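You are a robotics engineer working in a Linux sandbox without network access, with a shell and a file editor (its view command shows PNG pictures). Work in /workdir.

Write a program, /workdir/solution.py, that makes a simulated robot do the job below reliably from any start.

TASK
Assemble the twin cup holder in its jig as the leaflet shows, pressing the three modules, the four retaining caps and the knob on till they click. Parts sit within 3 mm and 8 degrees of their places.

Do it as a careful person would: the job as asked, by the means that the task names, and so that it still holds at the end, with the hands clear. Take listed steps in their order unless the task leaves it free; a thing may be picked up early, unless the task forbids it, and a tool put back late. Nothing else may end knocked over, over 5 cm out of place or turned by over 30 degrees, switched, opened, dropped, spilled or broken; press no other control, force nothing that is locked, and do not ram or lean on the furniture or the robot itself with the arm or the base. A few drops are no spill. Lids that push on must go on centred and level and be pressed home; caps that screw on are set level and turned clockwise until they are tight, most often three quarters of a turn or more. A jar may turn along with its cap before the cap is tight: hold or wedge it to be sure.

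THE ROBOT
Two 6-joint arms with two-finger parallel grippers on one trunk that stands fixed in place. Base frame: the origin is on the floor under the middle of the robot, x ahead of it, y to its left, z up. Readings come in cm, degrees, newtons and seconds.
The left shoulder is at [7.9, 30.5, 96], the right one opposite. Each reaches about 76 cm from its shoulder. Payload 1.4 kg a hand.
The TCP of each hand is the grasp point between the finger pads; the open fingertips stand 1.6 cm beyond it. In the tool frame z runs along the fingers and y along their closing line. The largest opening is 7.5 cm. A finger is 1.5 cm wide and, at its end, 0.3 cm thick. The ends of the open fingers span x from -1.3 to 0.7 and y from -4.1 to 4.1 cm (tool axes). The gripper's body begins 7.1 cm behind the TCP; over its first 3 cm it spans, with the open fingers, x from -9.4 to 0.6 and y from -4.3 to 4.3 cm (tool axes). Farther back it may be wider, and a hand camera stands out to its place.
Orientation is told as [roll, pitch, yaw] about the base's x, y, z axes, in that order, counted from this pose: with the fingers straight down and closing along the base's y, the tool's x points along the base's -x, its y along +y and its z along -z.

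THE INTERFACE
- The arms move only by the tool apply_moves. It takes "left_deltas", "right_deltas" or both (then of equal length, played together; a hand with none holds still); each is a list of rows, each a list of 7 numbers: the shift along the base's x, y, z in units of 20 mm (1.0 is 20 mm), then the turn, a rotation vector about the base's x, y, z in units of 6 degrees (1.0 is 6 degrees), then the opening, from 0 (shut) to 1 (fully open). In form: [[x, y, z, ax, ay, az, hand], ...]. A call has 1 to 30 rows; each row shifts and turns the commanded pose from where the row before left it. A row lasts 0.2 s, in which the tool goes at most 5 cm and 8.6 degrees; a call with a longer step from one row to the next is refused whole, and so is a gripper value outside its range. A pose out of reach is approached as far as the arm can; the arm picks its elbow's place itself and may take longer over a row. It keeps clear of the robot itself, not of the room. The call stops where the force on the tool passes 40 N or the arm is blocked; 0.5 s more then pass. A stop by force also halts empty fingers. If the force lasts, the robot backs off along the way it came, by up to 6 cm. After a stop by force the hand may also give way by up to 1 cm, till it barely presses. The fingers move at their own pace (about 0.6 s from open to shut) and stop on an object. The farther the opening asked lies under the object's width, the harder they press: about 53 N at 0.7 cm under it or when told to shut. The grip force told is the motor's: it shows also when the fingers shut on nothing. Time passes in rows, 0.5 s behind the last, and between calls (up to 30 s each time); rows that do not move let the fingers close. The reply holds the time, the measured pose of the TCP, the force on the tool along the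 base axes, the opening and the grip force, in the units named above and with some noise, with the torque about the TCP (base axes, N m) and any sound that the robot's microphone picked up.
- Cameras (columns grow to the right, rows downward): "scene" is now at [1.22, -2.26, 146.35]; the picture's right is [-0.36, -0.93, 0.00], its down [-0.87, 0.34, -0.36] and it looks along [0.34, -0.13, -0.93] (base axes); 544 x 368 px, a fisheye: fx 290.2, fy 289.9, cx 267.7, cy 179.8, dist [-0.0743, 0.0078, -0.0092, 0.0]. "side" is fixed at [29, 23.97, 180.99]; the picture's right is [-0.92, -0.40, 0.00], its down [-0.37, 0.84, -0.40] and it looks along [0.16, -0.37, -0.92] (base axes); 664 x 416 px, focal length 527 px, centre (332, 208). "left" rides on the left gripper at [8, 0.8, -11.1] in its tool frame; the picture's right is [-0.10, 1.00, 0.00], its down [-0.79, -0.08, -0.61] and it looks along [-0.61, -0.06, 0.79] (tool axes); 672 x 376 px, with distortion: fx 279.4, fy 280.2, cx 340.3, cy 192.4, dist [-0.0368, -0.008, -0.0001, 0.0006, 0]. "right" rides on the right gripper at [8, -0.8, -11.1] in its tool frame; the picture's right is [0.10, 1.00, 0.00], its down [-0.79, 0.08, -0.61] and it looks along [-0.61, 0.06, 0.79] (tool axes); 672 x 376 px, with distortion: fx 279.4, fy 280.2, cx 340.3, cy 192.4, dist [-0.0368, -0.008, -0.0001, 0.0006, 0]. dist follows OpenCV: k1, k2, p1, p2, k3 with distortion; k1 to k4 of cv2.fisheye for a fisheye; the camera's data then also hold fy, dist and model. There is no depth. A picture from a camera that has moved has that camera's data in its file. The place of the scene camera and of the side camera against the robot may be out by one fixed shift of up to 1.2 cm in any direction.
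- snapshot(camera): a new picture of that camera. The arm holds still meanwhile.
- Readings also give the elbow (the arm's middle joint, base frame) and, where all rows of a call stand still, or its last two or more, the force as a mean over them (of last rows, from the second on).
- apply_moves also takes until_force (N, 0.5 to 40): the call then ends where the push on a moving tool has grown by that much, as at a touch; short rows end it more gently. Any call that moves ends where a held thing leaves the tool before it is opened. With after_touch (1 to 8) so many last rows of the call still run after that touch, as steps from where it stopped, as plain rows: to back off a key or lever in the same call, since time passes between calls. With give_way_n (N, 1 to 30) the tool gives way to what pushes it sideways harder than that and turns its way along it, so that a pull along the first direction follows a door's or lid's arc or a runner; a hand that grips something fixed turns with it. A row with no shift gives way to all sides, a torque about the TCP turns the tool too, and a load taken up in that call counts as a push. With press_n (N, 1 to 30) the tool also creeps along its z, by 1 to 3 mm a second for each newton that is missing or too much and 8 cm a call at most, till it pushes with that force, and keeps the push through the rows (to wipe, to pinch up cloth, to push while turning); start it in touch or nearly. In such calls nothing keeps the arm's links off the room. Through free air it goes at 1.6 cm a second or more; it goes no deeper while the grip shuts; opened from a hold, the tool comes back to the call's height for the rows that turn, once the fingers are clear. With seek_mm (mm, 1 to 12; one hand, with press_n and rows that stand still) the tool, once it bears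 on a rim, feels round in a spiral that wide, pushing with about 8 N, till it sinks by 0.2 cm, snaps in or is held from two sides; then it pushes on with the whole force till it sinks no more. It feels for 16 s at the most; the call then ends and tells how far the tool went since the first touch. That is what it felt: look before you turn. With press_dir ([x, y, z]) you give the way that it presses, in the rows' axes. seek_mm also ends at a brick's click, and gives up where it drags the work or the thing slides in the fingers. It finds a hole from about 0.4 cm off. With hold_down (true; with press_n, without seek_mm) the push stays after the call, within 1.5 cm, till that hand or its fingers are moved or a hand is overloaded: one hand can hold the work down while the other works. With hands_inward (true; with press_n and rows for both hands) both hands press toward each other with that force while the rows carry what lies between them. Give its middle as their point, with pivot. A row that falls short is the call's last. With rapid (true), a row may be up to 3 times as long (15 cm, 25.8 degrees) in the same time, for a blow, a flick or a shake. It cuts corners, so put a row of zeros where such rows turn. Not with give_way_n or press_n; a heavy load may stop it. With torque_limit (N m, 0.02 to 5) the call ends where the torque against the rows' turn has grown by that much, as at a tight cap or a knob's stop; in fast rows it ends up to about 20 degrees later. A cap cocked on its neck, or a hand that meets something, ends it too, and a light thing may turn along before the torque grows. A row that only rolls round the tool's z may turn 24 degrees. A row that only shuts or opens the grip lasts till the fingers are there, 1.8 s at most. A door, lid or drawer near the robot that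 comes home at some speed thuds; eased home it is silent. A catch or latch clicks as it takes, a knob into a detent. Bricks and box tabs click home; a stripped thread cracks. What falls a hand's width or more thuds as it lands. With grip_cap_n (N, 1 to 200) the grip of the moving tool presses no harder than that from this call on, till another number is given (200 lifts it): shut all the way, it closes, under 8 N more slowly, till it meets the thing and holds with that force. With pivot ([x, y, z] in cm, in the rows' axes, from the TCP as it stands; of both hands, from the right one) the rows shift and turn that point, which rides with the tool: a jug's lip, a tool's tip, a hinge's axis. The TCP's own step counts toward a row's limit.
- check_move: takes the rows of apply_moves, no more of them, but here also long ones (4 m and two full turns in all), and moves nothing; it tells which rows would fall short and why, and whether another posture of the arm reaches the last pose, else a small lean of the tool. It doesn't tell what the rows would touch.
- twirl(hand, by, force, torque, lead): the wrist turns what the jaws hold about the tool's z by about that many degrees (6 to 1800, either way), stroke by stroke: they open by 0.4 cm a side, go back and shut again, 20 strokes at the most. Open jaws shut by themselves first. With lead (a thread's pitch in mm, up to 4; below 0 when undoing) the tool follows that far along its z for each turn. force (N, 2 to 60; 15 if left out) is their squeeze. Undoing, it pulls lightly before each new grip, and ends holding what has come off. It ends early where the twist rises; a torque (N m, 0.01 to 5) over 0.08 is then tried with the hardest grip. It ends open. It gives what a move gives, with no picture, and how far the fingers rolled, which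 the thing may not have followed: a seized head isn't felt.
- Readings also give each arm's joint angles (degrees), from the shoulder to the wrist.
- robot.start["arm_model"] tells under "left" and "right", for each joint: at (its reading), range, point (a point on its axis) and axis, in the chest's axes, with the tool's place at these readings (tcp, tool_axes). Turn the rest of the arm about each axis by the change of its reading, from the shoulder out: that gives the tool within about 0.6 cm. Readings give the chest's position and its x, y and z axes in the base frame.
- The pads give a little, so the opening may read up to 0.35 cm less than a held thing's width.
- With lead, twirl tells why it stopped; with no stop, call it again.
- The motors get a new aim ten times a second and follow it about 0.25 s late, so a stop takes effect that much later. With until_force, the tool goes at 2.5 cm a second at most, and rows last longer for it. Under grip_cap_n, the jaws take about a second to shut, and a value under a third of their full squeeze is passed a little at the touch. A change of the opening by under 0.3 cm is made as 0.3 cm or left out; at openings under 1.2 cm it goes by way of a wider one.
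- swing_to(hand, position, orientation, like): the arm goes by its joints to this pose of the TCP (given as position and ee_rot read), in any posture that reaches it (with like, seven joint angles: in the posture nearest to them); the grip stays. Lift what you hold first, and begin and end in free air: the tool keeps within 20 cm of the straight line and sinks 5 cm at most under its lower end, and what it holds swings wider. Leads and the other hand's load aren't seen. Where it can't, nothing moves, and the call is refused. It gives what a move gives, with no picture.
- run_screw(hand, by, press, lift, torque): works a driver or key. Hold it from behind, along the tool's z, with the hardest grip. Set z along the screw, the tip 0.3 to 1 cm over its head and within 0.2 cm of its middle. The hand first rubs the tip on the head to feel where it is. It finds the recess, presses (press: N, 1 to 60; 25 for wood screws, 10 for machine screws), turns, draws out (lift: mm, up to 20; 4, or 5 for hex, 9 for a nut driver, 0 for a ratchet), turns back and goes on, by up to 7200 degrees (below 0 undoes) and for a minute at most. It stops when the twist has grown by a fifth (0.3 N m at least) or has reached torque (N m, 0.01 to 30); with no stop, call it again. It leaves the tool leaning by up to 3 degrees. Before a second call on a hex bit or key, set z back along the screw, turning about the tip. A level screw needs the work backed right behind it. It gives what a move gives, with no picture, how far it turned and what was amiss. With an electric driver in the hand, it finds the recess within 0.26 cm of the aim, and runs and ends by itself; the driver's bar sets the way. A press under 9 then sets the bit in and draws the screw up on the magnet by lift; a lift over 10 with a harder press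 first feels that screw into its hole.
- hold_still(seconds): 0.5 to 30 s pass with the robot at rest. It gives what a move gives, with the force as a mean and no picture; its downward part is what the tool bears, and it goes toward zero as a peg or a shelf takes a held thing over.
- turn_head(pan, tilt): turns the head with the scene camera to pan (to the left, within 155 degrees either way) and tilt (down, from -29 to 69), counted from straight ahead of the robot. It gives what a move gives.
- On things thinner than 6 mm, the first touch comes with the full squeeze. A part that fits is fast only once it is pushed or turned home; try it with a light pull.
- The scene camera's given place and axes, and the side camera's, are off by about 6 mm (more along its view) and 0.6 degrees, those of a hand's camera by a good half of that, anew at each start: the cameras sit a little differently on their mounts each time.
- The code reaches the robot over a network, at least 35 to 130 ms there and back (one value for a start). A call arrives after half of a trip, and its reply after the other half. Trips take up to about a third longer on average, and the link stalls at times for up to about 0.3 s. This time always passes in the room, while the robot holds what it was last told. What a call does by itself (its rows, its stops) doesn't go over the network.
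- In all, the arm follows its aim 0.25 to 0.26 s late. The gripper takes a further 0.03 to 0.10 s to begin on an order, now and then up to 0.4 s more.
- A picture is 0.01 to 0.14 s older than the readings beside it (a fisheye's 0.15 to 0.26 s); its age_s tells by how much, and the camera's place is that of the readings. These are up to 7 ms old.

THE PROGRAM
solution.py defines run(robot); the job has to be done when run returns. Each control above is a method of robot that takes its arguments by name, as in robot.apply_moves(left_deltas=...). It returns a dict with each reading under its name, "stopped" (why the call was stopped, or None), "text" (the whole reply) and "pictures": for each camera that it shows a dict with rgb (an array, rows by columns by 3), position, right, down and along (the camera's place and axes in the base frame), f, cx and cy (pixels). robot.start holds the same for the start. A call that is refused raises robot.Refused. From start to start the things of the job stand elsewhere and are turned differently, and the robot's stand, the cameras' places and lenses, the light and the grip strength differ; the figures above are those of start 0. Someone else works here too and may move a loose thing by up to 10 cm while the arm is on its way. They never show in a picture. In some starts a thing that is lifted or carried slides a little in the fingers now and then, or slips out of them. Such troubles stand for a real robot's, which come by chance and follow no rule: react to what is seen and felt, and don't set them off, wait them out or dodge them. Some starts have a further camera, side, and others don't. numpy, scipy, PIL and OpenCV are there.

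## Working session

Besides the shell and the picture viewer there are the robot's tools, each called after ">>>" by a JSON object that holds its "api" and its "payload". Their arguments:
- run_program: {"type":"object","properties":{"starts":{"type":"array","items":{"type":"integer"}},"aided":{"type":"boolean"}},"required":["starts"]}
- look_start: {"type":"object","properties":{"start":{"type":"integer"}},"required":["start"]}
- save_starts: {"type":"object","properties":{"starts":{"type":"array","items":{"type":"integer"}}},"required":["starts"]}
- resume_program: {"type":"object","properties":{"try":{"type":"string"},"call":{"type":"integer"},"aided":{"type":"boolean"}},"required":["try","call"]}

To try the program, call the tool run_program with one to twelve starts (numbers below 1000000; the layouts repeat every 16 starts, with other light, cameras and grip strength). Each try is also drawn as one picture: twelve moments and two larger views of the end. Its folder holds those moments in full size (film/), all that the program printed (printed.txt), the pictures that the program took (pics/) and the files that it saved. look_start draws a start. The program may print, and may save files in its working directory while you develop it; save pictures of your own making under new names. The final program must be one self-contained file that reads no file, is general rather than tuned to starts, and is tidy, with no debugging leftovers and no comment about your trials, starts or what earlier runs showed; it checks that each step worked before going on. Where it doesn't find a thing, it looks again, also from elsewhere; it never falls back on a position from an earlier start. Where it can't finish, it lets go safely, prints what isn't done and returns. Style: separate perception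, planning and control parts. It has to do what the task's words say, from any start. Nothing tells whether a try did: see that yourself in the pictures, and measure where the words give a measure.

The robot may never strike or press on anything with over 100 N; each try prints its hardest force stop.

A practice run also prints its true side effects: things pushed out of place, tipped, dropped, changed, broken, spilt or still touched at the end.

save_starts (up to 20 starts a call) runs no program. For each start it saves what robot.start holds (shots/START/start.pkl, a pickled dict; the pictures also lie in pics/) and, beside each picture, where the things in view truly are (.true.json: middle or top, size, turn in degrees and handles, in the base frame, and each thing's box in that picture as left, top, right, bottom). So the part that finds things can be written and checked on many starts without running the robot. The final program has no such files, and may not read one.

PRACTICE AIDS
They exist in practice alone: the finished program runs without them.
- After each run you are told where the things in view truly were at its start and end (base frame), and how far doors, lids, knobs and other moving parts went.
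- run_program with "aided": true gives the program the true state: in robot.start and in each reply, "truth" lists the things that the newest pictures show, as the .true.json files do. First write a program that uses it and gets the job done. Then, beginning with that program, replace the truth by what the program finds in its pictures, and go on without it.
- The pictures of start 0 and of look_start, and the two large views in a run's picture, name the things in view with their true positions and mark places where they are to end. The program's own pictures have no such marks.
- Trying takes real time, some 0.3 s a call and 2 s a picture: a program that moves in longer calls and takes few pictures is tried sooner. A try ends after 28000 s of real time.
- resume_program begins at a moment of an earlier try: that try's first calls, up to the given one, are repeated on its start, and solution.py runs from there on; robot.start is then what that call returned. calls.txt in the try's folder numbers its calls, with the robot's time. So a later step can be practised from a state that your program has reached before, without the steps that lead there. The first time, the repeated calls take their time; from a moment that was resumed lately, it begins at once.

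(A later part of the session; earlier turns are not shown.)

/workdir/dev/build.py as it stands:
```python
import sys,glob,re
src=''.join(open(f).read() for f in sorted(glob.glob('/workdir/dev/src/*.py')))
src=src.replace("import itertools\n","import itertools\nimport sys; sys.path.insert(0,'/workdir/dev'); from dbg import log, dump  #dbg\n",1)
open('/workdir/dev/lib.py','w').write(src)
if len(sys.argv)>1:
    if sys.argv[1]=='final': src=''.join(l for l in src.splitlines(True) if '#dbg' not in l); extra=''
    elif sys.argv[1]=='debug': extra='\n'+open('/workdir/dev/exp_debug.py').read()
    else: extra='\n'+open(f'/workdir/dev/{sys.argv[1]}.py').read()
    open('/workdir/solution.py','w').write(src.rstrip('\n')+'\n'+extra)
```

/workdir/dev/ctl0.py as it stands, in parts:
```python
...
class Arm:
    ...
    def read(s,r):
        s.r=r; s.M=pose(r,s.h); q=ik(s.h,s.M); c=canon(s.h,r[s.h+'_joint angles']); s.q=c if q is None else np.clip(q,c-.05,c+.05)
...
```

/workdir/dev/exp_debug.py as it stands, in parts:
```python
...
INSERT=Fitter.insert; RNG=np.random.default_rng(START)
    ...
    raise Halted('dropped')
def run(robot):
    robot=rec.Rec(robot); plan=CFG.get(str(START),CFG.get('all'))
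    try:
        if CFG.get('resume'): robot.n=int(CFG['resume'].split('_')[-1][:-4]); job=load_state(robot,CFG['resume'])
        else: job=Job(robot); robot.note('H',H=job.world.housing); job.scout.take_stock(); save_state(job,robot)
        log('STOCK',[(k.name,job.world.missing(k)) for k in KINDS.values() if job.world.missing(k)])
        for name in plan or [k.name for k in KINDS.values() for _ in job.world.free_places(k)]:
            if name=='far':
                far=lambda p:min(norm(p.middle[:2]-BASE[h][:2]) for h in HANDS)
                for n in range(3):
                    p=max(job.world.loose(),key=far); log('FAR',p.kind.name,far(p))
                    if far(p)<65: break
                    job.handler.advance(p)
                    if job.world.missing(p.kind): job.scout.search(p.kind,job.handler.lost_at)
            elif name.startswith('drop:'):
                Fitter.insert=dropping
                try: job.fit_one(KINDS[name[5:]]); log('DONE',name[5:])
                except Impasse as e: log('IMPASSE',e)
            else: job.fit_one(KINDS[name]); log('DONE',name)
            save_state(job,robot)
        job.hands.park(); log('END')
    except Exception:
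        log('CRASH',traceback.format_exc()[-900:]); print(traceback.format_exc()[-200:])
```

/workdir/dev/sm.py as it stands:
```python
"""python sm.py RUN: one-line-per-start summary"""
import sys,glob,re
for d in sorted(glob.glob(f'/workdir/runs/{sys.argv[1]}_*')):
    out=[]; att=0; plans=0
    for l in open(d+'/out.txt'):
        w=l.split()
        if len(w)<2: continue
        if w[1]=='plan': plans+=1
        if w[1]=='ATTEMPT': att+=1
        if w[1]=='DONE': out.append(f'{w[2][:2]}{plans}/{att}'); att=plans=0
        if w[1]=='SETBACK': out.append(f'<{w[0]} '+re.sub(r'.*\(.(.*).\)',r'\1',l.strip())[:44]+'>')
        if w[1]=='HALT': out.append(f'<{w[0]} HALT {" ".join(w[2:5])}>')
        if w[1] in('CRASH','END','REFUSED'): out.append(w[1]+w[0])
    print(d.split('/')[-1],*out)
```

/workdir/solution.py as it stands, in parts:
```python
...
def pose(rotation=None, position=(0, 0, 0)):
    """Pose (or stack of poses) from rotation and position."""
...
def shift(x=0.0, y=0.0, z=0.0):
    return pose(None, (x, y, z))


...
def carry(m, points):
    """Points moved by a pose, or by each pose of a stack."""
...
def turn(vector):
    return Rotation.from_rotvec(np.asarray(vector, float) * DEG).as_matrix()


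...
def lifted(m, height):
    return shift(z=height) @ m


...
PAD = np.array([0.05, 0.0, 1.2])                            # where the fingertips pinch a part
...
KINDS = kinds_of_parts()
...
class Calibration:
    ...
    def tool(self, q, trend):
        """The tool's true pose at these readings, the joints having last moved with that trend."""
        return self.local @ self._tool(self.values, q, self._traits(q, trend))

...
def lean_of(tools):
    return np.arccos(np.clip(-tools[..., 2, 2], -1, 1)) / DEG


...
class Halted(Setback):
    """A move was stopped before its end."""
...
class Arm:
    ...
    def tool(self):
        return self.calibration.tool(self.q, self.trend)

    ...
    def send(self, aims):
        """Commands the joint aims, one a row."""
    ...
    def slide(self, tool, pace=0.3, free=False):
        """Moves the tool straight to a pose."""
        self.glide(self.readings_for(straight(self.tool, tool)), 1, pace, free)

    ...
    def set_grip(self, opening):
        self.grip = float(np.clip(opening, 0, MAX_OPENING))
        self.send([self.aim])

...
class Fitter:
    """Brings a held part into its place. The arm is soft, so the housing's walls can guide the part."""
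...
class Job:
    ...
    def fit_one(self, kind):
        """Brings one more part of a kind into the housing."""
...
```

```bash
cd /workdir/dev; cat src/70_arm.py src/30_parts.py
```

```text
# ======================================================================================
# Control: one arm
# ======================================================================================

class Setback(Exception):
    """A step did not work out as planned."""


class Halted(Setback):
    """A move was stopped before its end."""


class Impasse(Exception):
    """The job can't be carried on."""


class Arm:
    """Moves one arm by its joints, aiming past each target by what the joint's friction holds back."""

    def __init__(self, robot, hand):
        self.robot, self.hand = robot, hand
        self.grip, self.trend = MAX_OPENING, np.zeros(6)
        self.friction = np.array([0.37, 1.6, 1.0, 0.85, 0.7, 0.75])
        self.droop, self.lessons = np.array([0.0, -0.3, 0.0, -0.12, 0.0, 0.05]), np.zeros(6)
        self.reply = self.q = self.width = self.aim = None
        self.clicks, self.random = 0, np.random.default_rng(0)
        self._read(robot.start)
        mount = fit_camera_mount(Picture(robot.start["pictures"][hand]), camera_mount(hand), self.width)
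        self.calibration = Calibration(hand, mount)

    @property
    def tool(self):
        return self.calibration.tool(self.q, self.trend)

    def _read(self, reply):
        """Takes the joint angles from a reply, refined by the finer figures of the tool's pose."""
        side, angles = SIDE[self.hand], reply[self.hand + "_joint angles"]
        q = np.array([-side * angles[0], angles[1], angles[3], angles[4], side * (angles[5] - 90), side * angles[6]])
        rotation = Rotation.from_euler("xyz", reply[self.hand + "_ee_rot"], degrees=True).as_matrix() @ FINGERS_DOWN
        points, axes, _, tool = joint_axes(self.hand, q)
        scale = np.repeat([3.0, 1.0], 3)
        slopes = np.c_[np.cross(axes, tool[:3, 3] - points) * DEG, axes] * scale
        error = gap(pose(rotation, reply[self.hand + "_position"]), tool) * scale
        q = q + np.linalg.solve(slopes @ slopes.T + np.eye(6), slopes @ error)
        if self.q is not None:
            self.trend = np.clip(self.trend + np.where(np.abs(q - self.q) > 0.1, (q - self.q) / 0.2, 0), -1, 1)
        self.reply, self.q, self.width = reply, q, reply[self.hand + "_width"]
        self._listen(reply)

    def _listen(self, reply):
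        self.clicks += any(sound in str(reply.get("heard", "")) for sound in ("snap", "click"))

    def take_over(self):
        """Sets the robot's commanded pose to where the arm is, so that it is known from here on."""
        self.aim = within_limits(self.q + self.droop, 2)
        tool = forward(self.hand, self.aim)
        angles = Rotation.from_matrix(tool[:3, :3] @ FINGERS_DOWN).as_euler("xyz", degrees=True)
        try:
            self._read(self.robot.swing_to(hand=self.hand, position=tool[:3, 3].tolist(), orientation=angles.tolist(),
                                           like=list(self.reply[self.hand + "_joint angles"])))
        except self.robot.Refused as refusal:
            log('  REFUSED', refusal)  #dbg
            self.aim = self.q

    def send(self, aims):
        """Commands the joint aims, one a row."""
        rows = []
        for aim in within_limits(aims, 2):
            step = gap(forward(self.hand, aim), forward(self.hand, self.aim))
            count = int(max(norm(step[:3]) / 4.9, norm(step[3:]) / 8.5)) + 1
            rows += [[*(step / count / np.repeat([2, 6], 3)).tolist(), self.grip / MAX_OPENING]] * count
            self.aim = aim
        for first in range(0, len(rows), 30):
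            try:
                self._read(self.robot.apply_moves(**{self.hand + "_deltas": rows[first:first + 30]}))
                reason = self.reply["stopped"] or "out of reach" * ("out of reach" in self.reply["text"])
            except self.robot.Refused as refusal:
                reason = str(refusal)
            for key in self.reply: (key in ('stopped', 'text', 't', 'truth', 'pictures') or key.startswith(('left_', 'right_', 'chest', 'head ', 'hardest', 'stops so', 'left joints', 'right joints', 'stopped'))) or log('  TEXT', key, self.reply[key])  #dbg
            if reason:
                log('  HALT', reason, self.aim - self.q)  #dbg
                self.take_over()
                raise Halted(reason)

    def aims_for(self, targets):
        """The aims that draw the joints through the targets; a joint at rest is left in balance."""
        here, aims = self.q, []
        drag = np.zeros(6)
        for target in targets:
            moving = np.abs(target - here) > 0.02
            drag = np.where(moving, np.sign(target - here), drag)
            here = np.where(moving, target, here)
            aims.append(here + self.droop + drag * self.friction)
        return aims

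    def follow(self, targets, rest=1, free=False):
        """Runs through the joint targets, one a row, and rests for some rows. In free air it learns the friction."""
        start, aims = self.q, self.aims_for(targets)
        self.send(aims + aims[-1:] * rest)
        if free and rest:
            lead = self.aim - targets[-1] - self.droop
            path = np.array([start, *targets])
            run = np.sign(lead) * (targets[-1] - path)
            clear = (run.max(0) > 1.0) & (run.min(0) > -0.02) & (np.abs(lead) > 0.1)
            rate = clear * np.maximum(1 / (4 + self.lessons), 0.06)
            short = np.clip(targets[-1] - self.q, -0.6, 0.6)
            self.friction, self.droop = self.friction + rate * short * np.sign(lead), self.droop + rate * short
            self.lessons += clear

    def glide(self, waypoints, rest=1, pace=1.0, free=False):
        """Moves smoothly through the joint waypoints."""
        path = np.array([self.q, *within_limits(waypoints)])
        tools = forward(self.hand, path)
        steps = gap(tools[1:], tools[:-1])
        rows = np.max([norm(steps[:, :3], axis=1) / 4, norm(steps[:, 3:], axis=1) / 7,
                       np.abs(np.diff(path, axis=0)).max(1) / 7], axis=0) / pace
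        marks = np.r_[0, np.cumsum(rows + 1e-6)]
        count = int(marks[-1] + min(2.0, 2 * marks[-1])) + 1
        speed = np.minimum(np.minimum(np.arange(1, count + 1), np.arange(count, 0, -1)), 3)
        places = np.cumsum(speed) / speed.sum() * marks[-1]
        self.follow(np.stack([np.interp(places, marks, joint) for joint in path.T], 1), rest, free)

    def readings_for(self, tools):
        """The joint readings along a way of tool poses, with the play that the way takes up."""
        rough = self.calibration.readings(tools, self.trend)
        trend = np.clip(self.trend + (rough - self.calibration.readings(self.tool, self.trend)) / 0.2, -1, 1)
        return self.calibration.readings(tools, trend)

    def slide(self, tool, pace=0.3, free=False):
        """Moves the tool straight to a pose."""
        self.glide(self.readings_for(straight(self.tool, tool)), 1, pace, free)

    def rise(self, height):
        """Lifts the tool, and makes up for what the soft joints fall short of that."""
        goal = lifted(self.tool, height)
        self.slide(goal, 0.4)
        for _ in range(2):
            if goal[2, 3] - self.tool[2, 3] > 0.8:
                self.slide(lifted(goal, (goal[2, 3] - self.tool[2, 3]) / 2), 0.4)

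    def wrist_step(self, point, offset, yaw=0.0):
        """The step of shoulder and wrist that shifts a point on the tool and turns it about the vertical."""
        points, axes, _, tool = joint_axes(self.hand, self.q + self.calibration.values[9:15])
        slopes = np.c_[np.cross(axes, carry(tool, point) - points) * DEG, axes[:, 2]]
        step = np.zeros(6)
        step[[1, 3, 4, 5]] = np.linalg.solve(slopes[[1, 3, 4, 5]].T, np.r_[offset, yaw])
        return step

    def trim(self, held, goal, tolerance=0.1, tries=8):
        """Brings a frame that rides on the tool to a pose, with the joints that move most finely."""
        extra = np.zeros(6)
        for _ in range(tries):
            error = gap(goal, self.tool @ held)
            if norm(error[:3]) > 1.0 or norm(error[3:5]) > 1.8:
                self.slide(goal @ inverse(held), 0.15)
                continue
            if np.abs(error[:3] * (1, 1, 0.4)).max() < tolerance and abs(error[5]) < 0.7:
                return True
            step = self.wrist_step(held[:3, 3], error[:3], error[5])
            step *= np.abs(step) > np.array([0, 1.6, 0, 1.2, 1.6, 0]) * tolerance + (0, 0, 0, 0, 0, 0.4)
            start = self.q
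            self.send([self.aims_for([start + step])[0] + extra * (extra * step > 0)] * 2)
            log('    trim', step[[1, 3, 4, 5]], self.q - start)  #dbg
            stuck = (step != 0) & (np.abs(self.q - start) < 0.05)
            extra = np.where(stuck, extra * (extra * step > 0) + 0.15 * np.sign(step), 0)
        return False

    def arc(self, tool, point, height):
        """The pose that a tool pose becomes when the shoulder alone raises a point on it by a height."""
        points, axes, _, _ = joint_axes(self.hand, self.calibration.readings(tool) + self.calibration.values[9:15])
        centre = points[1] + self.calibration.values[:3]
        angle = height / np.cross(axes[1], carry(tool, point) - centre)[2] / DEG
        return shift(*centre) @ pose(turn(axes[1] * angle)) @ shift(*-centre) @ tool

    def lower(self, point, depth, force=0.0):
        """Lowers a point on the tool with the shoulder alone, while friction holds the other joints."""
        step = self.wrist_step(point, -depth * Z_AXIS) * np.eye(6)[1]
        shares = np.linspace(0, 1, int(abs(depth) / 0.3) + 3)[1:]
        self.push([self.q + step * share for share in shares], np.outer(shares ** 3, -force * Z_AXIS), point)

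    def push(self, targets, forces, point, rest=1):
        """Runs through the joint targets while a point on the tool puts the forces (N) on what it touches."""
        aims = [aim + torques_for(self.hand, q, force, carry(forward(self.hand, q), point)) / STIFFNESS
                for aim, q, force in zip(self.aims_for(targets), targets, forces)]
        self.send(aims + aims[-1:] * rest)

    def stir(self, point, radius, force, yaw=0.0):
        """Rubs a point on the tool round in a widening circle with the wrist, while it presses down."""
        angles = np.arange(1, 17) * 45.0 + self.random.uniform(0, 360)
        sizes = np.interp(np.arange(16), (0, 10, 14, 15), (0.4, 1, 1, 0))
        steps = [self.wrist_step(point, rot(2, angle) @ X_AXIS * radius * size, yaw * size * np.sin(0.6 * angle * DEG))
                 for angle, size in zip(angles, sizes)]
        targets = self.q + np.array(steps) * (0, 0, 0, 1, 1, 1) + np.outer(np.arange(1, 17), np.eye(6)[1]) * 0.025
        self.push(targets, [-force * Z_AXIS] * len(targets), point)

    def press(self, point, forces):
        """Presses down with a point on the tool, harder and harder, till something clicks; tells whether it did."""
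        before, last = self.clicks, 3.0
        try:
            for force in forces:
                target = self.q + self.wrist_step(point, -0.1 * Z_AXIS) * np.eye(6)[1]
                self.push([target] * 3, np.outer(np.linspace(last, force, 4)[1:], -Z_AXIS), point)
                last = force
                log(' press', force, carry(self.tool, point)[2] - HOUSING_TOP + 0.022 * force, self.reply[self.hand + '_wrist_force'], self.clicks - before, self.aim - self.q)  #dbg
                if self.clicks > before:
                    break
            self.push([self.q] * 3, np.outer((0.6, 0.3, 0.0), -last * Z_AXIS), point, 0)
            self.relax()
        except Halted:
            pass
        return self.clicks > before

        self.grip = float(np.clip(opening, 0, MAX_OPENING))
        self.send([self.aim])

    def relax(self):
        """Takes all push out of the arm, without moving it."""
        self.send([self.q + self.droop])

    def settle(self):
        """Gives the arm a moment to come to rest."""
        self.send([self.aim] * 6)

    def look(self):
        """A picture from the hand's camera, placed by the calibration."""
        reply = self.robot.snapshot(camera=self.hand)
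        self._listen(reply)
        picture = Picture(reply["pictures"][self.hand])
        self.place(picture)
        picture.cover_hand(self.tool, self.width)
        return picture

    def place(self, picture):
        picture.pose = self.tool @ self.calibration.camera()


# ======================================================================================
# Models: the cup holder
# ======================================================================================
# The housing's frame lies in the middle of its top face: x to the right, y to the back, z up.
# A part's frame lies in the middle of its underside, as it stands when fitted.

HOUSING_TOP = TABLE_Z + 6.0
WELL_X, WELL_RADIUS, WELL_DEPTH, POCKET_DEPTH = 5.7, 3.7, 5.0, 2.05
POSTS = [(x, y) for y in (4.4, -4.4) for x in (-10.0, 10.0)]
POCKET_ANGLES = {-1: (90, 180, 270), 1: (0, 90, 270)}
# The jig is fixed to the bench. Boxes (x from, x to, y from, y to, height) stand for what else is there:
# the things of the next station, the leaflet on its stand, and the wall.
FURNITURE = [(-90, -36.8, 15, 70, 2), (-90, -42, 8.8, 70, 2), (-90, -42, 18, 70, 8), (-90, -55, -20, 70, 10),
             (-23.5, 24, 28.5, 70, 2), (-23.5, 24, 29.2, 70, 40), (36.5, 90, -70, 70, 80)]
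LEAFLET_ZONE = (-30, 29, 24.7, 30)      # where it may stand: x from, x to, its foot's least y, and its lean
JIG_PLATE = (12.55, 6.85)
BENCH_FRONT, BENCH_BACK = -19.0, 34.0
CORNER_TILT = 7.0
UPRIGHT_PROFILE = pose(rot(0, 90))      # lets a prism's outline stand in the x-z plane


def well_outline(side):
    half = [(3.673, 0.447), (4.055, 0.447), (4.055, 0.933), (5.445, 0.933)]
    pocket = np.array([(x, -y) for x, y in half] + half[::-1])
    pieces = []
    for angle in (0, 90, 180, 270):
        flat = rot(2, angle)[:2, :2]
        pieces.append(pocket @ flat.T if angle in POCKET_ANGLES[side] else flat[:, :1].T * WELL_RADIUS)
        pieces.append(arc(WELL_RADIUS, angle + 12, angle + 78))
    return np.vstack(pieces) + (side * WELL_X, 0)


def housing_shape():
    outline = rounded(11.6, 5.9, 1.2)
    holes = [well_outline(-1), well_outline(1), rectangle(-0.735, 0.735, -1.035, 1.035),
             rectangle(-0.93, 0.93, 3.07, 4.93), rectangle(-1.24, 1.24, -5.04, -2.96)]
    wells = [circle(WELL_RADIUS, (x, 0)) for x in (-WELL_X, WELL_X)]
    floor = TABLE_Z - HOUSING_TOP
    prisms = [Prism(outline, -POCKET_DEPTH, 0, "grey", holes, spacing=0.25),
              Prism(outline, -WELL_DEPTH, -POCKET_DEPTH, "grey", wells),
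              Prism(outline, floor, -WELL_DEPTH, "grey"),
              Prism(rectangle(-JIG_PLATE[0], JIG_PLATE[0], -JIG_PLATE[1], JIG_PLATE[1]), floor, floor + 0.3, "grey")]
    for place in POSTS:
        prisms += [Prism(circle(0.68, place), 0, 0.8, "grey"), Prism(circle(0.3, place), 0.8, 2.5, "grey")]
    for x, angle in itertools.product((-WELL_X, WELL_X), (45, 135, 225, 315)):
        prisms.append(Prism(rectangle(4.42, 4.67, -0.35, 0.35), 0, 0.4, "grey", frame=pose(rot(2, angle), (x, 0, 0))))
    return Stencil(*prisms)


def mat_shape():
    half_moon = arc(2.46, -78, 78)
    return Shape(Prism(circle(3.55), 0, 0.9, "blue", [half_moon, -half_moon], bevel=0.2))


def finger_shape():
    body = [(-0.65, 0), (0.65, 0), (0.65, 2.05), (0.15, 2.05), (0.15, 2.86), (-0.65, 2.86)]
    return Shape(Prism(body, -0.9, 0.9, "orange", frame=UPRIGHT_PROFILE),
                 Prism(circle(0.92, (0.75, 1.03), 30), -0.39, 0.39, "dark", frame=UPRIGHT_PROFILE))


def dimmer_shape():
    return Shape(Prism(rectangle(-0.9, 0.9, -0.9, 0.9), 0, 2.86, "green", bevel=0.1),
                 Prism(circle(0.29), 2.86, 4.55, "plain"))


def lamp_shape():
    return Shape(Prism(rectangle(-0.7, 0.7, -1.0, 1.0), 0, 2.86, "yellow", bevel=0.1),
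                 Prism(rectangle(-0.71, 0.71, -0.27, 0.27), 2.1, 2.58, "plain"))


def charger_shape():
    return Shape(Prism(rectangle(-1.2, 1.2, -1.0, 1.0), 0, 3.99, "dark", bevel=0.1),
                 Prism(rectangle(-1.16, 1.16, -0.96, 0.96), 3.95, 4.0, "blue", [rectangle(-0.95, 0.95, -0.75, 0.75)]))


def ring_shape():
    return Shape(Prism(circle(4.35), 0, 0.8, "plain", [circle(3.75)], bevel=0.1))


def bezel_shape():
    holes = [circle(3.85, (x, 0)) for x in (-WELL_X, WELL_X)] + [circle(0.42, place) for place in POSTS]
    holes += [circle(0.5, (0, 4)), rectangle(-1.32, 1.32, -5.12, -2.88)]
    return Shape(Prism(rounded(11.6, 5.9, 1.2), 0, 0.8, "dark", holes, bevel=0.24, spacing=0.25))


def cap_shape():
    return Shape(Prism(circle(0.79), 0, 1.2, "plain", bevel=0.1, spacing=0.15))


def knob_shape():
    return Shape(Prism(circle(1.01), 0, 1.5, "plain", bevel=0.1, spacing=0.15))


@dataclass
class Grip:
    """A way to pinch a part: the closing direction, the width, the point between the pads, and its drawback.

    Flat parts are pinched as low as the table allows, whatever the height of that point.
    """
    axis: np.ndarray
    width: float
    point: tuple
    cost: float = 0.0


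@dataclass(eq=False)
class Kind:
    """A kind of part: its shape, its places in the housing, how it can lie and where it can be gripped."""
    name: str
    shape: Shape
    places: list
    folds: int          # its symmetry about z; 0 if it is round
    downs: list         # the directions in its frame that point down when it lies stably, upright first
    grips: list
    entry: float        # how far above its place it first meets the housing
    spare: float = 0.0  # how far above its place it may be let go
    clicks: bool = False
    corners: tuple = ()     # the corners (signs of x and y) that may go first into its pocket

    def __post_init__(self):
        self.colour, self.height = self.shape.prisms[0].colour, self.shape.vertices[:, 2].max()
        self.flat = self.height < 1
        self.module, self.stud = self.clicks and self.folds > 0, self.clicks and not self.folds
        self.two_faced = self.module or self.name == "bezel"     # it looks much the same the other way round
        self.symmetries = pose(rot(2, np.arange(0, 360, 360 / (self.folds or 24))))
        self.rests = []
        for down in self.downs:
            axis = np.cross(down, -Z_AXIS)
            lying = turn(90 * axis if axis.any() else 180 * X_AXIS * (down[2] > 0))
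            middle = lying @ self.shape.centre
            self.rests.append(pose(lying, (-middle[0], -middle[1], TABLE_Z - (self.shape.vertices @ lying[2]).min())))

    def lying(self, rest, yaw, place):
        """Its pose on the table in one of its rests, with its middle over a place."""
        return pose(rot(2, yaw), (place[0], place[1], 0)) @ self.rests[rest]

    def _toward(self, signs):
        return np.r_[signs, 0] / (1 if self.folds else np.sqrt(2))

    def corner(self, signs):
        """A lower corner of its body or, if it is round, the point of its lower rim that lies that way."""
        body = self.shape.prisms[0]
        return self._toward(signs) * (body.vertices().max(0) - body.bevel / 2)

    def tilted(self, signs, share=1.0):
        """The turn about a lower corner that leaves that corner lowest, in its own frame."""
        corner, swing = self.corner(signs), np.cross(Z_AXIS, self._toward(signs)) * CORNER_TILT
        return shift(*corner) @ pose(turn(swing * share)) @ shift(*-corner)

    def yaws(self, rest, step):
        """The unlike turns that it can have in one of its rests."""
        if not self.downs[rest][2]:
            return np.arange(0, 360, step)
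        return np.arange(0, 360 / self.folds, step) if self.folds else np.zeros(1)


def kinds_of_parts():
    """The kinds of parts by name, in the order of the leaflet."""
    x, y, z = np.eye(3)
    corners = tuple(itertools.product((-1, 1), repeat=2))
    pockets = [pose(rot(2, angle), (side * WELL_X, 0, -POCKET_DEPTH)) @ pose(rot(2, 180), (4.75, 0, 0))
               for side, angles in POCKET_ANGLES.items() for angle in angles]

    def rim(angles, radius, width, cost, centre=(0, 0, 0)):
        return [Grip(rot(2, angle) @ x, width, rot(2, angle) @ x * radius + centre, cost) for angle in angles]

    def askew(grip, angles):
        """The grip with its closing line tilted about x, which lets the hand lean across a web."""
        return [Grip(rot(0, angle) @ grip.axis, grip.width, grip.point, grip.cost + abs(angle) / 6) for angle in angles]

    def tall(axis, width, heights):
        return [Grip(axis, width, (0, 0, height), cost) for height, cost in zip(heights, (0.6, 0.3, 0, 0.3))]

    def ends(length, x=0.0, cost=1.0):
        return [Grip(z, length, (x, 0, length / 2), cost)]

    webs = [Grip(x, 3.74, (0, 0, 0))]
    for u in (-1, 1):
        webs.append(Grip(x, 2.07, (10.565 * u, 0, 0), 3.5))
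        for v in (-1, 1):
            webs += askew(Grip(y, 2.15, (WELL_X * u, 4.865 * v, 0), 3.0), (0, -6 * v, -12 * v))

    kinds = [
        Kind("mat", mat_shape(), [shift(s * WELL_X, 0, -WELL_DEPTH) for s in (-1, 1)], 2, [-z],
             [Grip(x, 1.04, (0, 0, 0)), *rim((-50, -25, 0, 25, 50), 3.0, 1.1, 0.5)], WELL_DEPTH, 1.5),
        Kind("grip finger", finger_shape(), pockets, 1, [-z, -x, y, -y, z],
             [Grip(y, 1.8, (-0.2, 0, 2.6), 0.6), Grip(y, 1.8, (-0.1, 0, 2.2), 0.2), Grip(y, 1.8, (0, 0, 1.75)),
              Grip(y, 1.8, (0, 0, 1.0), 0.3), Grip(x, 0.8, (-0.25, 0, 2.6), 0.8), Grip(x, 0.8, (-0.25, 0, 2.8), 1.3),
              *ends(2.86, -0.2)],
             POCKET_DEPTH, 1.0, False, corners[:2]),
        Kind("dimmer", dimmer_shape(), [shift(0, 4, -POCKET_DEPTH)], 4, [-z, x],
             tall(x, 1.8, (2.6, 2.25, 1.75, 0.9)) + ends(4.55, cost=6.0), POCKET_DEPTH, 1.0, True, corners),
        Kind("lamp", lamp_shape(), [shift(0, 0, -POCKET_DEPTH)], 2, [-z, x, y, z],
             tall(x, 1.4, (2.6, 2.25, 1.75, 0.9)) + tall(y, 2.0, (2.6, 2.25, 1.75, 0.9)) + ends(2.86),
             POCKET_DEPTH, 1.0, True, corners),
        Kind("charger", charger_shape(), [shift(0, -4, -POCKET_DEPTH)], 2, [-z, y, x, z],
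             tall(x, 2.4, (3.5, 2.9, 2.0, 0.9)) + tall(y, 2.0, (3.5, 2.9, 2.0, 0.9)) + ends(4.0),
             POCKET_DEPTH, 1.0, True, corners),
        # The four tabs round a ring's place lie on the axes of its frame, like the walls of a pocket.
        Kind("ring", ring_shape(), [pose(rot(2, 45), (s * WELL_X, 0, 0)) for s in (-1, 1)], 0, [-z],
             rim([0], 4.05, 0.6, 0.0), 0.4, corners=corners),
        Kind("bezel", bezel_shape(), [shift(z=0.8)], 1, [-z], webs, 1.7),
        Kind("cap", cap_shape(), [shift(*place, 1.6) for place in POSTS], 0, [-z, z, x],
             [Grip(x, 1.6, (0, 0, height), cost) for height, cost in ((0.75, 0), (0.95, 0.5), (0.4, 2))], 0.9, 0.0, True),
        Kind("knob", knob_shape(), [shift(0, 4, 1.7)], 0, [-z, z, x],
             [Grip(x, 2.1, (0, 0, height), cost) for height, cost in ((0.85, 0), (1.2, 0.5), (0.5, 2))], 0.8, 0.0, True)]
    return {kind.name: kind for kind in kinds}


HOUSING = housing_shape()
KINDS = kinds_of_parts()
LARGEST_FIRST = sorted(KINDS.values(), key=lambda kind: -kind.shape.radius)
```

```bash
cd /workdir/dev; python - <<'E'
s=open('exp_debug.py').read()
s=s.replace("def run(robot):","""def tumbling(self):
    Fitter.insert=INSERT; arm=self.arm; t=arm.tool; p=carry(t,PAD)
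    t=shift(*p)@pose(turn(t[:3,1]*RNG.uniform(15,35)))@shift(*-p)@t
    if t[2,2]>arm.tool[2,2]+0.3 or lean_of(t)>55: t=arm.tool
    arm.slide(lifted(t,RNG.uniform(1,6)),0.6)
    arm.set_grip(self.hold.width+1.5); arm.send([arm.aim]*3); arm.set_grip(0); log('DROPPED',self.kind.name)
    raise Halted('dropped')
def run(robot):""")
s=s.replace("""            elif name.startswith('drop:'):
                Fitter.insert=dropping
                try: job.fit_one(KINDS[name[5:]]); log('DONE',name[5:])
""","""            elif ':' in name:
                how,name=name.split(':'); Fitter.insert=dropping if how=='drop' else tumbling
                try: job.fit_one(KINDS[name]); log('DONE',name)
""")
open('exp_debug.py','w').write(s)
E
echo '{"all":["tumble:cap","tumble:cap","tumble:cap"]}' > cfg.json; python build.py debug; tail -25 ../solution.py
```

```text
    arm.set_grip(self.hold.width+1.5); arm.send([arm.aim]*3); arm.set_grip(0); log('DROPPED',self.kind.name)
    raise Halted('dropped')
def run(robot):
    robot=rec.Rec(robot); plan=CFG.get(str(START),CFG.get('all'))
    try:
        if CFG.get('resume'): robot.n=int(CFG['resume'].split('_')[-1][:-4]); job=load_state(robot,CFG['resume'])
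        else: job=Job(robot); robot.note('H',H=job.world.housing); job.scout.take_stock(); save_state(job,robot)
        log('STOCK',[(k.name,job.world.missing(k)) for k in KINDS.values() if job.world.missing(k)])
        for name in plan or [k.name for k in KINDS.values() for _ in job.world.free_places(k)]:
            if name=='far':
                far=lambda p:min(norm(p.middle[:2]-BASE[h][:2]) for h in HANDS)
                for n in range(3):
                    p=max(job.world.loose(),key=far); log('FAR',p.kind.name,far(p))
                    if far(p)<65: break
                    job.handler.advance(p)
                    if job.world.missing(p.kind): job.scout.search(p.kind,job.handler.lost_at)
            elif ':' in name:
                how,name=name.split(':'); Fitter.insert=dropping if how=='drop' else tumbling
                try: job.fit_one(KINDS[name]); log('DONE',name)
                except Impasse as e: log('IMPASSE',e)
            else: job.fit_one(KINDS[name]); log('DONE',name)
            save_state(job,robot)
        job.hands.park(); log('END')
    except Exception:
        log('CRASH',traceback.format_exc()[-900:]); print(traceback.format_exc()[-200:])
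```

>>> {"api": "run_program", "payload": {"starts": [48,49,50,51,52,54,57,63], "aided": true}}

```text
start 48: the program ran to its end; ended at 1786 s after 773 calls; force stops 1, the hardest at 40 N; side effects: ch keeper2 on the floor; picture: runs/024_start48/film.png
truly, at the start (base frame, cm): blue well mat middle [41.3, 3.1, 74.4], turned 157.0 degrees; white light ring middle [59.1, 2.6, 74.4], turned 18.0 degrees; blue well mat middle [44.0, 15.5, 74.4], turned 63.0 degrees; white light ring middle [65.6, -39.2, 74.4], turned 86.0 degrees; orange grip finger middle [39.0, -21.6, 75.4], turned 29.0 degrees; orange grip finger middle [69.2, 7.2, 75.4], turned 62.0 degrees; orange grip finger middle [51.4, 12.0, 75.4], turned -92.0 degrees; orange grip finger middle [70.3, -1.2, 75.4], turned 152.0 degrees; orange grip finger middle [50.3, 7.6, 75.4], turned -14.0 degrees; orange grip finger middle [62.9, 13.5, 75.4], turned 179.0 degrees; black trim bezel middle [67.0, -17.5, 74.4], turned -90.0 degrees; black charger module middle [55.8, -44.2, 75.0], turned 15.0 degrees; yellow lamp module middle [47.7, -41.2, 74.7], turned -141.0 degrees; green dimmer module middle [38.3, -29.1, 74.9], turned -49.0 degrees; silver dimmer knob middle [35.8, -34.9, 74.7], turned -1.0 degrees; white retaining cap middle [35.6, -39.1, 74.6], turned 57.0 degrees
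truly, at the end (base frame, cm): blue well mat middle [41.3, 3.1, 74.4], turned 157.0 degrees; white light ring middle [59.1, 2.6, 74.4], turned 18.0 degrees; blue well mat middle [44.0, 15.5, 74.4], turned 63.0 degrees; white light ring middle [65.6, -39.2, 74.4], turned 86.0 degrees; orange grip finger middle [39.0, -21.6, 75.4], turned 29.0 degrees; orange grip finger middle [69.2, 7.2, 75.4], turned 62.0 degrees; orange grip finger middle [51.4, 12.0, 75.4], turned -92.0 degrees; orange grip finger middle [70.3, -1.2, 75.4], turned 152.0 degrees; orange grip finger middle [50.3, 7.6, 75.4], turned -14.0 degrees; orange grip finger middle [62.9, 13.5, 75.4], turned 179.0 degrees; black trim bezel middle [67.0, -17.5, 74.4], turned -90.0 degrees; black charger module middle [55.8, -44.2, 75.0], turned 15.0 degrees; yellow lamp module middle [47.7, -41.2, 74.7], turned -141.0 degrees; green dimmer module middle [38.3, -29.1, 74.9], turned -49.0 degrees; silver dimmer knob middle [35.8, -34.9, 74.7], turned -1.0 degrees; white retaining cap middle [46.0, -27.5, 82.3], turned 48.0 degrees

start 49: the program ran to its end; ended at 452 s after 263 calls; force stops 0; side effects: none; picture: runs/024_start49/film.png
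truly, at the start (base frame, cm): blue well mat middle [52.7, 19.7, 74.4], turned -85.0 degrees; white light ring middle [68.5, 12.0, 74.4], turned -90.0 degrees; blue well mat middle [42.3, 11.9, 74.4], turned 90.0 degrees; white light ring middle [65.6, -27.3, 74.4], turned 68.0 degrees; orange grip finger middle [41.3, -2.7, 75.4], turned -108.0 degrees; orange grip finger middle [35.4, -4.4, 75.4], turned -163.0 degrees; orange grip finger middle [75.5, 7.9, 75.4], turned -80.0 degrees; orange grip finger middle [69.3, 23.7, 75.4], turned 29.0 degrees; orange grip finger middle [35.2, 23.7, 75.4], turned 108.0 degrees; orange grip finger middle [60.9, 25.9, 75.4], turned -124.0 degrees; black trim bezel middle [66.3, -7.3, 74.4], turned -96.0 degrees; black charger module middle [37.8, -21.4, 75.0], turned -143.0 degrees; yellow lamp module middle [41.8, -7.8, 74.7], turned -58.0 degrees; green dimmer module middle [49.6, -25.6, 74.9], turned 59.0 degrees; silver dimmer knob middle [52.4, -37.9, 74.7], turned -86.0 degrees; white retaining cap middle [44.6, -26.1, 74.6], turned 121.0 degrees
truly, at the end (base frame, cm): blue well mat middle [52.7, 19.7, 74.4], turned -85.0 degrees; white light ring middle [68.5, 12.0, 74.4], turned -90.0 degrees; blue well mat middle [42.3, 11.9, 74.4], turned 90.0 degrees; white light ring middle [65.6, -27.3, 74.4], turned 68.0 degrees; orange grip finger middle [41.3, -2.7, 75.4], turned -108.0 degrees; orange grip finger middle [35.4, -4.4, 75.4], turned -163.0 degrees; orange grip finger middle [75.5, 7.9, 75.4], turned -80.0 degrees; orange grip finger middle [69.3, 23.7, 75.4], turned 29.0 degrees; orange grip finger middle [35.2, 23.7, 75.4], turned 108.0 degrees; orange grip finger middle [60.9, 25.9, 75.4], turned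 -124.0 degrees; black trim bezel middle [66.3, -7.3, 74.4], turned -96.0 degrees; black charger module middle [37.5, -21.2, 75.0], turned -143.0 degrees; yellow lamp module middle [41.8, -7.8, 74.7], turned -58.0 degrees; green dimmer module middle [49.6, -25.6, 74.9], turned 59.0 degrees; silver dimmer knob middle [52.4, -37.9, 74.7], turned -86.0 degrees; white retaining cap middle [54.9, -17.5, 82.3], turned -12.0 degrees

start 50: the program ran to its end; ended at 574 s after 315 calls; force stops 0; side effects: ch keeper3 on the floor; picture: runs/024_start50/film.png
truly, at the start (base frame, cm): blue well mat middle [54.7, 15.4, 74.4], turned 34.0 degrees; white light ring middle [55.9, 28.0, 74.4], turned 153.0 degrees; blue well mat middle [35.1, 17.3, 74.4], turned -4.0 degrees; white light ring middle [68.0, -25.7, 74.4], turned -137.0 degrees; orange grip finger middle [40.5, -3.7, 75.4], turned 103.0 degrees; orange grip finger middle [46.5, 7.7, 75.4], turned -63.0 degrees; orange grip finger middle [40.0, 10.3, 75.4], turned 68.0 degrees; orange grip finger middle [70.6, 25.8, 75.4], turned 95.0 degrees; orange grip finger middle [44.9, 12.1, 75.4], turned 101.0 degrees; orange grip finger middle [47.0, 20.0, 75.4], turned 103.0 degrees; black trim bezel middle [69.9, -5.5, 74.4], turned -92.0 degrees; black charger module middle [41.6, -37.4, 75.0], turned 168.0 degrees; yellow lamp module middle [59.0, -38.1, 74.7], turned -146.0 degrees; green dimmer module middle [56.0, -30.3, 74.9], turned -59.0 degrees; silver dimmer knob middle [47.7, -37.0, 74.7], turned -10.0 degrees; white retaining cap middle [39.8, -9.2, 74.6], turned 55.0 degrees
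truly, at the end (base frame, cm): blue well mat middle [54.7, 15.4, 74.4], turned 34.0 degrees; white light ring middle [55.9, 28.0, 74.4], turned 153.0 degrees; blue well mat middle [35.1, 17.3, 74.4], turned -4.0 degrees; white light ring middle [68.0, -25.7, 74.4], turned -137.0 degrees; orange grip finger middle [40.5, -3.7, 75.4], turned 103.0 degrees; orange grip finger middle [46.5, 7.7, 75.4], turned -63.0 degrees; orange grip finger middle [40.0, 10.3, 75.4], turned 68.0 degrees; orange grip finger middle [70.6, 25.8, 75.4], turned 95.0 degrees; orange grip finger middle [44.9, 12.1, 75.4], turned 101.0 degrees; orange grip finger middle [47.0, 20.0, 75.4], turned 103.0 degrees; black trim bezel middle [69.9, -5.5, 74.4], turned -92.0 degrees; black charger module middle [41.6, -37.4, 75.0], turned 168.0 degrees; yellow lamp module middle [59.0, -38.1, 74.7], turned -146.0 degrees; green dimmer module middle [56.0, -30.3, 74.9], turned -59.0 degrees; silver dimmer knob middle [47.7, -37.0, 74.7], turned -10.0 degrees; white retaining cap middle [46.1, -17.5, 82.3], turned 138.0 degrees

start 51: the program ran to its end; ended at 851 s after 397 calls; force stops 0; side effects: ch keeper0 on the floor; picture: runs/024_start51/film.png
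truly, at the start (base frame, cm): blue well mat middle [38.3, 19.4, 74.4], turned -147.0 degrees; white light ring middle [67.6, 8.8, 74.4], turned -82.0 degrees; blue well mat middle [48.8, 6.7, 74.4], turned -32.0 degrees; white light ring middle [41.9, -34.1, 74.4], turned 21.0 degrees; orange grip finger middle [58.1, 2.8, 75.4], turned 11.0 degrees; orange grip finger middle [54.2, 22.8, 75.4], turned -79.0 degrees; orange grip finger middle [51.5, 17.4, 75.4], turned 161.0 degrees; orange grip finger middle [57.0, 16.2, 75.4], turned 73.0 degrees; orange grip finger middle [52.8, 30.2, 75.4], turned 143.0 degrees; orange grip finger middle [71.4, 18.2, 75.4], turned -83.0 degrees; black trim bezel middle [65.4, -11.5, 74.4], turned -91.0 degrees; black charger module middle [53.4, -43.0, 75.0], turned -7.0 degrees; yellow lamp module middle [75.0, -36.3, 74.7], turned 113.0 degrees; green dimmer module middle [66.2, -34.9, 74.9], turned 122.0 degrees; silver dimmer knob middle [70.2, -29.6, 74.7], turned 156.0 degrees; white retaining cap middle [35.2, -4.0, 74.6], turned 125.0 degrees
truly, at the end (base frame, cm): blue well mat middle [38.3, 19.4, 74.4], turned -147.0 degrees; white light ring middle [67.6, 8.8, 74.4], turned -82.0 degrees; blue well mat middle [48.8, 6.7, 74.4], turned -32.0 degrees; white light ring middle [41.9, -34.1, 74.4], turned 21.0 degrees; orange grip finger middle [58.1, 2.8, 75.4], turned 11.0 degrees; orange grip finger middle [54.2, 22.8, 75.4], turned -79.0 degrees; orange grip finger middle [51.5, 17.4, 75.4], turned 161.0 degrees; orange grip finger middle [57.0, 16.2, 75.4], turned 73.0 degrees; orange grip finger middle [52.8, 30.2, 75.4], turned 143.0 degrees; orange grip finger middle [71.4, 18.2, 75.4], turned -83.0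 degrees; black trim bezel middle [65.3, -11.6, 74.4], turned -91.0 degrees; black charger module middle [53.4, -43.0, 75.0], turned -7.0 degrees; yellow lamp module middle [75.0, -36.3, 74.7], turned 113.0 degrees; green dimmer module middle [66.2, -34.9, 74.9], turned 122.0 degrees; silver dimmer knob middle [70.2, -29.6, 74.7], turned 156.0 degrees; white retaining cap middle [15.8, 22.8, 0.8], turned -170.0 degrees

start 52: the program ran to its end; ended at 2095 s after 931 calls; force stops 1, the hardest at 40 N; side effects: none; picture: runs/024_start52/film.png
truly, at the start (base frame, cm): blue well mat middle [40.1, 29.2, 74.4], turned -177.0 degrees; white light ring middle [71.4, 8.9, 74.4], turned -94.0 degrees; blue well mat middle [38.0, 7.5, 74.4], turned 142.0 degrees; white light ring middle [67.1, -31.0, 74.4], turned 5.0 degrees; orange grip finger middle [49.8, 23.2, 75.4], turned -38.0 degrees; orange grip finger middle [68.7, 19.1, 75.4], turned -178.0 degrees; orange grip finger middle [74.2, 17.4, 75.4], turned 16.0 degrees; orange grip finger middle [55.0, 35.8, 75.4], turned 118.0 degrees; orange grip finger middle [54.8, 22.4, 75.4], turned -66.0 degrees; orange grip finger middle [59.2, 12.6, 75.4], turned -116.0 degrees; black trim bezel middle [66.4, -11.0, 74.4], turned 75.0 degrees; black charger module middle [35.5, -3.0, 75.0], turned 148.0 degrees; yellow lamp module middle [47.7, -27.6, 74.7], turned 93.0 degrees; green dimmer module middle [59.0, -33.2, 74.9], turned 94.0 degrees; silver dimmer knob middle [49.4, -36.4, 74.7], turned -2.0 degrees; white retaining cap middle [40.1, -13.1, 74.6], turned 90.0 degrees
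truly, at the end (base frame, cm): blue well mat middle [40.1, 29.2, 74.4], turned -177.0 degrees; white light ring middle [71.4, 8.9, 74.4], turned -94.0 degrees; blue well mat middle [38.0, 7.5, 74.4], turned 142.0 degrees; white light ring middle [67.1, -31.0, 74.4], turned 5.0 degrees; orange grip finger middle [49.8, 23.2, 75.4], turned -38.0 degrees; orange grip finger middle [68.7, 19.1, 75.4], turned -178.0 degrees; orange grip finger middle [74.2, 17.4, 75.4], turned 16.0 degrees; orange grip finger middle [55.0, 35.8, 75.4], turned 118.0 degrees; orange grip finger middle [54.8, 22.4, 75.4], turned -66.0 degrees; orange grip finger middle [59.2, 12.6, 75.4], turned -116.0 degrees; black trim bezel middle [65.9, -12.5, 74.4], turned 74.0 degrees; black charger module middle [35.5, -3.0, 75.0], turned 148.0 degrees; yellow lamp module middle [47.7, -27.6, 74.7], turned 93.0 degrees; green dimmer module middle [59.0, -33.2, 74.9], turned 94.0 degrees; silver dimmer knob middle [49.4, -36.4, 74.7], turned -2.0 degrees; white retaining cap middle [46.0, -17.5, 82.3], turned -73.0 degrees

start 54: the program ran to its end; ended at 393 s after 218 calls; force stops 0; side effects: none; picture: runs/024_start54/film.png
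truly, at the start (base frame, cm): blue well mat middle [39.7, 9.4, 74.4], turned 21.0 degrees; white light ring middle [63.9, 6.7, 74.4], turned -122.0 degrees; blue well mat middle [54.1, 21.6, 74.4], turned -161.0 degrees; white light ring middle [67.9, -38.9, 74.4], turned -164.0 degrees; orange grip finger middle [44.5, 24.5, 75.4], turned -53.0 degrees; orange grip finger middle [79.3, 16.4, 75.4], turned -174.0 degrees; orange grip finger middle [56.7, 29.3, 75.4], turned 147.0 degrees; orange grip finger middle [47.8, 7.2, 75.4], turned -16.0 degrees; orange grip finger middle [54.6, 13.8, 75.4], turned -83.0 degrees; orange grip finger middle [72.5, 16.5, 75.4], turned 11.0 degrees; black trim bezel middle [66.1, -14.0, 74.4], turned -96.0 degrees; black charger module middle [39.6, -10.3, 75.0], turned 28.0 degrees; yellow lamp module middle [41.6, -31.4, 74.7], turned 120.0 degrees; green dimmer module middle [51.4, -37.1, 74.9], turned -135.0 degrees; silver dimmer knob middle [37.8, -26.5, 74.7], turned 71.0 degrees; white retaining cap middle [49.5, -26.8, 74.6], turned -178.0 degrees
truly, at the end (base frame, cm): blue well mat middle [39.7, 9.4, 74.4], turned 21.0 degrees; white light ring middle [63.9, 6.7, 74.4], turned -122.0 degrees; blue well mat middle [54.1, 21.6, 74.4], turned -161.0 degrees; white light ring middle [67.9, -38.9, 74.4], turned -164.0 degrees; orange grip finger middle [44.5, 24.5, 75.4], turned -53.0 degrees; orange grip finger middle [79.3, 16.4, 75.4], turned -174.0 degrees; orange grip finger middle [56.7, 29.3, 75.4], turned 147.0 degrees; orange grip finger middle [47.8, 7.2, 75.4], turned -16.0 degrees; orange grip finger middle [54.6, 13.8, 75.4], turned -83.0 degrees; orange grip finger middle [72.5, 16.5, 75.4], turned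 11.0 degrees; black trim bezel middle [66.1, -14.0, 74.4], turned -96.0 degrees; black charger module middle [34.3, -16.2, 75.0], turned 39.0 degrees; yellow lamp module middle [41.6, -31.4, 74.7], turned 120.0 degrees; green dimmer module middle [51.4, -37.1, 74.9], turned -135.0 degrees; silver dimmer knob middle [37.8, -26.5, 74.7], turned 71.0 degrees; white retaining cap middle [46.1, -22.5, 82.3], turned 2.0 degrees

start 57: the program ran to its end; ended at 997 s after 466 calls; force stops 0; side effects: none; picture: runs/024_start57/film.png
truly, at the start (base frame, cm): blue well mat middle [41.7, 28.4, 74.4], turned -108.0 degrees; white light ring middle [63.3, 11.9, 74.4], turned -108.0 degrees; blue well mat middle [51.3, 5.7, 74.4], turned -81.0 degrees; white light ring middle [68.7, -41.0, 74.4], turned -107.0 degrees; orange grip finger middle [43.7, 15.0, 75.4], turned -116.0 degrees; orange grip finger middle [72.2, 14.7, 75.4], turned -94.0 degrees; orange grip finger middle [35.6, -3.9, 75.4], turned 40.0 degrees; orange grip finger middle [41.6, 8.5, 75.4], turned 21.0 degrees; orange grip finger middle [49.9, 18.9, 75.4], turned -27.0 degrees; orange grip finger middle [69.1, 21.0, 75.4], turned -127.0 degrees; black trim bezel middle [67.1, -10.7, 74.4], turned -89.0 degrees; black charger module middle [37.6, -23.0, 75.0], turned 110.0 degrees; yellow lamp module middle [55.0, -34.1, 74.7], turned -10.0 degrees; green dimmer module middle [38.7, -17.0, 74.9], turned -122.0 degrees; silver dimmer knob middle [38.8, -11.7, 74.7], turned -23.0 degrees; white retaining cap middle [73.4, -27.5, 74.6], turned 120.0 degrees
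truly, at the end (base frame, cm): blue well mat middle [41.7, 28.4, 74.4], turned -108.0 degrees; white light ring middle [63.3, 11.9, 74.4], turned -108.0 degrees; blue well mat middle [51.3, 5.7, 74.4], turned -81.0 degrees; white light ring middle [68.7, -41.0, 74.4], turned -107.0 degrees; orange grip finger middle [43.7, 15.0, 75.4], turned -116.0 degrees; orange grip finger middle [72.2, 14.7, 75.4], turned -94.0 degrees; orange grip finger middle [35.6, -3.9, 75.4], turned 40.0 degrees; orange grip finger middle [41.6, 8.5, 75.4], turned 21.0 degrees; orange grip finger middle [49.9, 18.9, 75.4], turned -27.0 degrees; orange grip finger middle [69.1, 21.0, 75.4], turned -127.0 degrees; black trim bezel middle [64.9, -6.2, 74.4], turned -99.0 degrees; black charger module middle [38.2, -23.3, 75.0], turned 105.0 degrees; yellow lamp module middle [55.0, -34.1, 74.7], turned -10.0 degrees; green dimmer module middle [38.7, -16.9, 74.9], turned -122.0 degrees; silver dimmer knob middle [38.8, -11.7, 74.7], turned -23.0 degrees; white retaining cap middle [46.1, -2.5, 82.3], turned -165.0 degrees

start 63: the program ran to its end; ended at 824 s after 389 calls; force stops 1, the hardest at 40 N; side effects: none; picture: runs/024_start63/film.png
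truly, at the start (base frame, cm): blue well mat middle [47.5, 28.9, 74.4], turned -89.0 degrees; white light ring middle [64.0, 6.8, 74.4], turned -94.0 degrees; blue well mat middle [49.0, 12.1, 74.4], turned -89.0 degrees; white light ring middle [57.8, -32.5, 74.4], turned -91.0 degrees; orange grip finger middle [46.8, 3.7, 75.4], turned -155.0 degrees; orange grip finger middle [53.0, 21.8, 75.4], turned -39.0 degrees; orange grip finger middle [56.5, 7.9, 75.4], turned -159.0 degrees; orange grip finger middle [61.2, 19.2, 75.4], turned -78.0 degrees; orange grip finger middle [35.5, -3.7, 75.4], turned 72.0 degrees; orange grip finger middle [41.5, 8.7, 75.4], turned -126.0 degrees; black trim bezel middle [67.2, -11.2, 74.4], turned -88.0 degrees; black charger module middle [38.3, -27.8, 75.0], turned -147.0 degrees; yellow lamp module middle [76.8, -41.1, 74.7], turned -80.0 degrees; green dimmer module middle [67.2, -36.5, 74.9], turned -16.0 degrees; silver dimmer knob middle [53.9, -40.4, 74.7], turned -88.0 degrees; white retaining cap middle [48.4, -31.6, 74.6], turned 93.0 degrees
truly, at the end (base frame, cm): blue well mat middle [47.5, 28.9, 74.4], turned -89.0 degrees; white light ring middle [64.0, 6.8, 74.4], turned -94.0 degrees; blue well mat middle [49.0, 12.1, 74.4], turned -89.0 degrees; white light ring middle [57.8, -32.5, 74.4], turned -91.0 degrees; orange grip finger middle [46.8, 3.7, 75.4], turned -155.0 degrees; orange grip finger middle [53.0, 21.8, 75.4], turned -39.0 degrees; orange grip finger middle [56.5, 7.9, 75.4], turned -159.0 degrees; orange grip finger middle [61.2, 19.2, 75.4], turned -78.0 degrees; orange grip finger middle [35.5, -3.7, 75.4], turned 72.0 degrees; orange grip finger middle [41.7, 8.7, 75.4], turned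 -124.0 degrees; black trim bezel middle [67.2, -11.2, 74.4], turned -88.0 degrees; black charger module middle [38.3, -27.8, 75.0], turned -147.0 degrees; yellow lamp module middle [76.8, -41.1, 74.7], turned -80.0 degrees; green dimmer module middle [67.2, -36.5, 74.9], turned -16.0 degrees; silver dimmer knob middle [53.9, -40.4, 74.7], turned -88.0 degrees; white retaining cap middle [54.9, -22.6, 82.3], turned -136.0 degrees
```

```bash
cd /workdir/dev; python sm.py 024 | cut -c1-1500
```

```text
024_start48 <111 HALT stopped in row> <112 he readings are from after the stop); the co> ca2/1 <177 dropped> <229 a cap is not where it should be> ca4/1 <565 dropped> <770 a cap is not where it should be> <964 a cap lies out of reach> <968 a cap lies out of reach> <980 a cap lies out of reach> <997 a cap lies out of reach> <1005 a cap lies out of reach> <1011 a cap is not where it should be> <1240 a cap is not where it should be> <1461 a cap is not where it should be> <1662 a cap lies out of reach> <1682 a cap is not where it should be> <1780 a cap is not where it should be> END1786
024_start49 <122 dropped> ca2/2 <230 dropped> ca3/1 <400 dropped> ca4/1 END452
024_start50 <120 dropped> ca2/1 <277 dropped> ca4/1 <414 dropped> ca2/2 END574
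024_start51 <122 dropped> ca2/1 <283 dropped> ca10/1 <748 dropped> <765 a cap lies out of reach> ca4/1 END851
024_start52 <125 dropped> ca2/1 <239 dropped> <529 HALT stopped in row> <571 HALT stopped in row> <584 a cap is not where it should be> <724 a cap lies out of reach> <862 a cap is not where it should be> <872 a cap lies out of reach> <878 a cap lies out of reach> <908 HALT out of reach> <920 out of reach> <980 HALT out of reach> <991 out of reach> <1019 a cap is not where it should be> <1238 the grip missed a cap> <1244 HALT out of reach> <1254 a cap is not where it should be> <1260 HALT out of reach> <1470 the grip missed a cap> <1515 a cap is not where it should be> <1720 a cap lies out of reach> <1747 a cap is not where it should be> <1956 a cap lies out of reach> <1965 a cap lies out of reach> <1976 a cap lies out of reach> <1979 a cap is not where it should be> <2075 a cap lies out of reach> <2082 a cap lies out of reach> <2090 a cap lies out of reach> END2095
024_start54 <116 dropped> ca2/1 <244 dropped> ca4/1 <344 dropped> ca2/1 END393
024_start57 <122 dropped> ca11/1 <704 dropped> ca4/1 <841 dropped> ca5/1 END997
024_start63 <125 dropped> <163 HALT stopped in row> <164 he readings are from after the stop); the co> ca4/1 <266 dropped> ca3/1 <580 dropped> <582 HALT stopped in row> ca4/1 END824
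```

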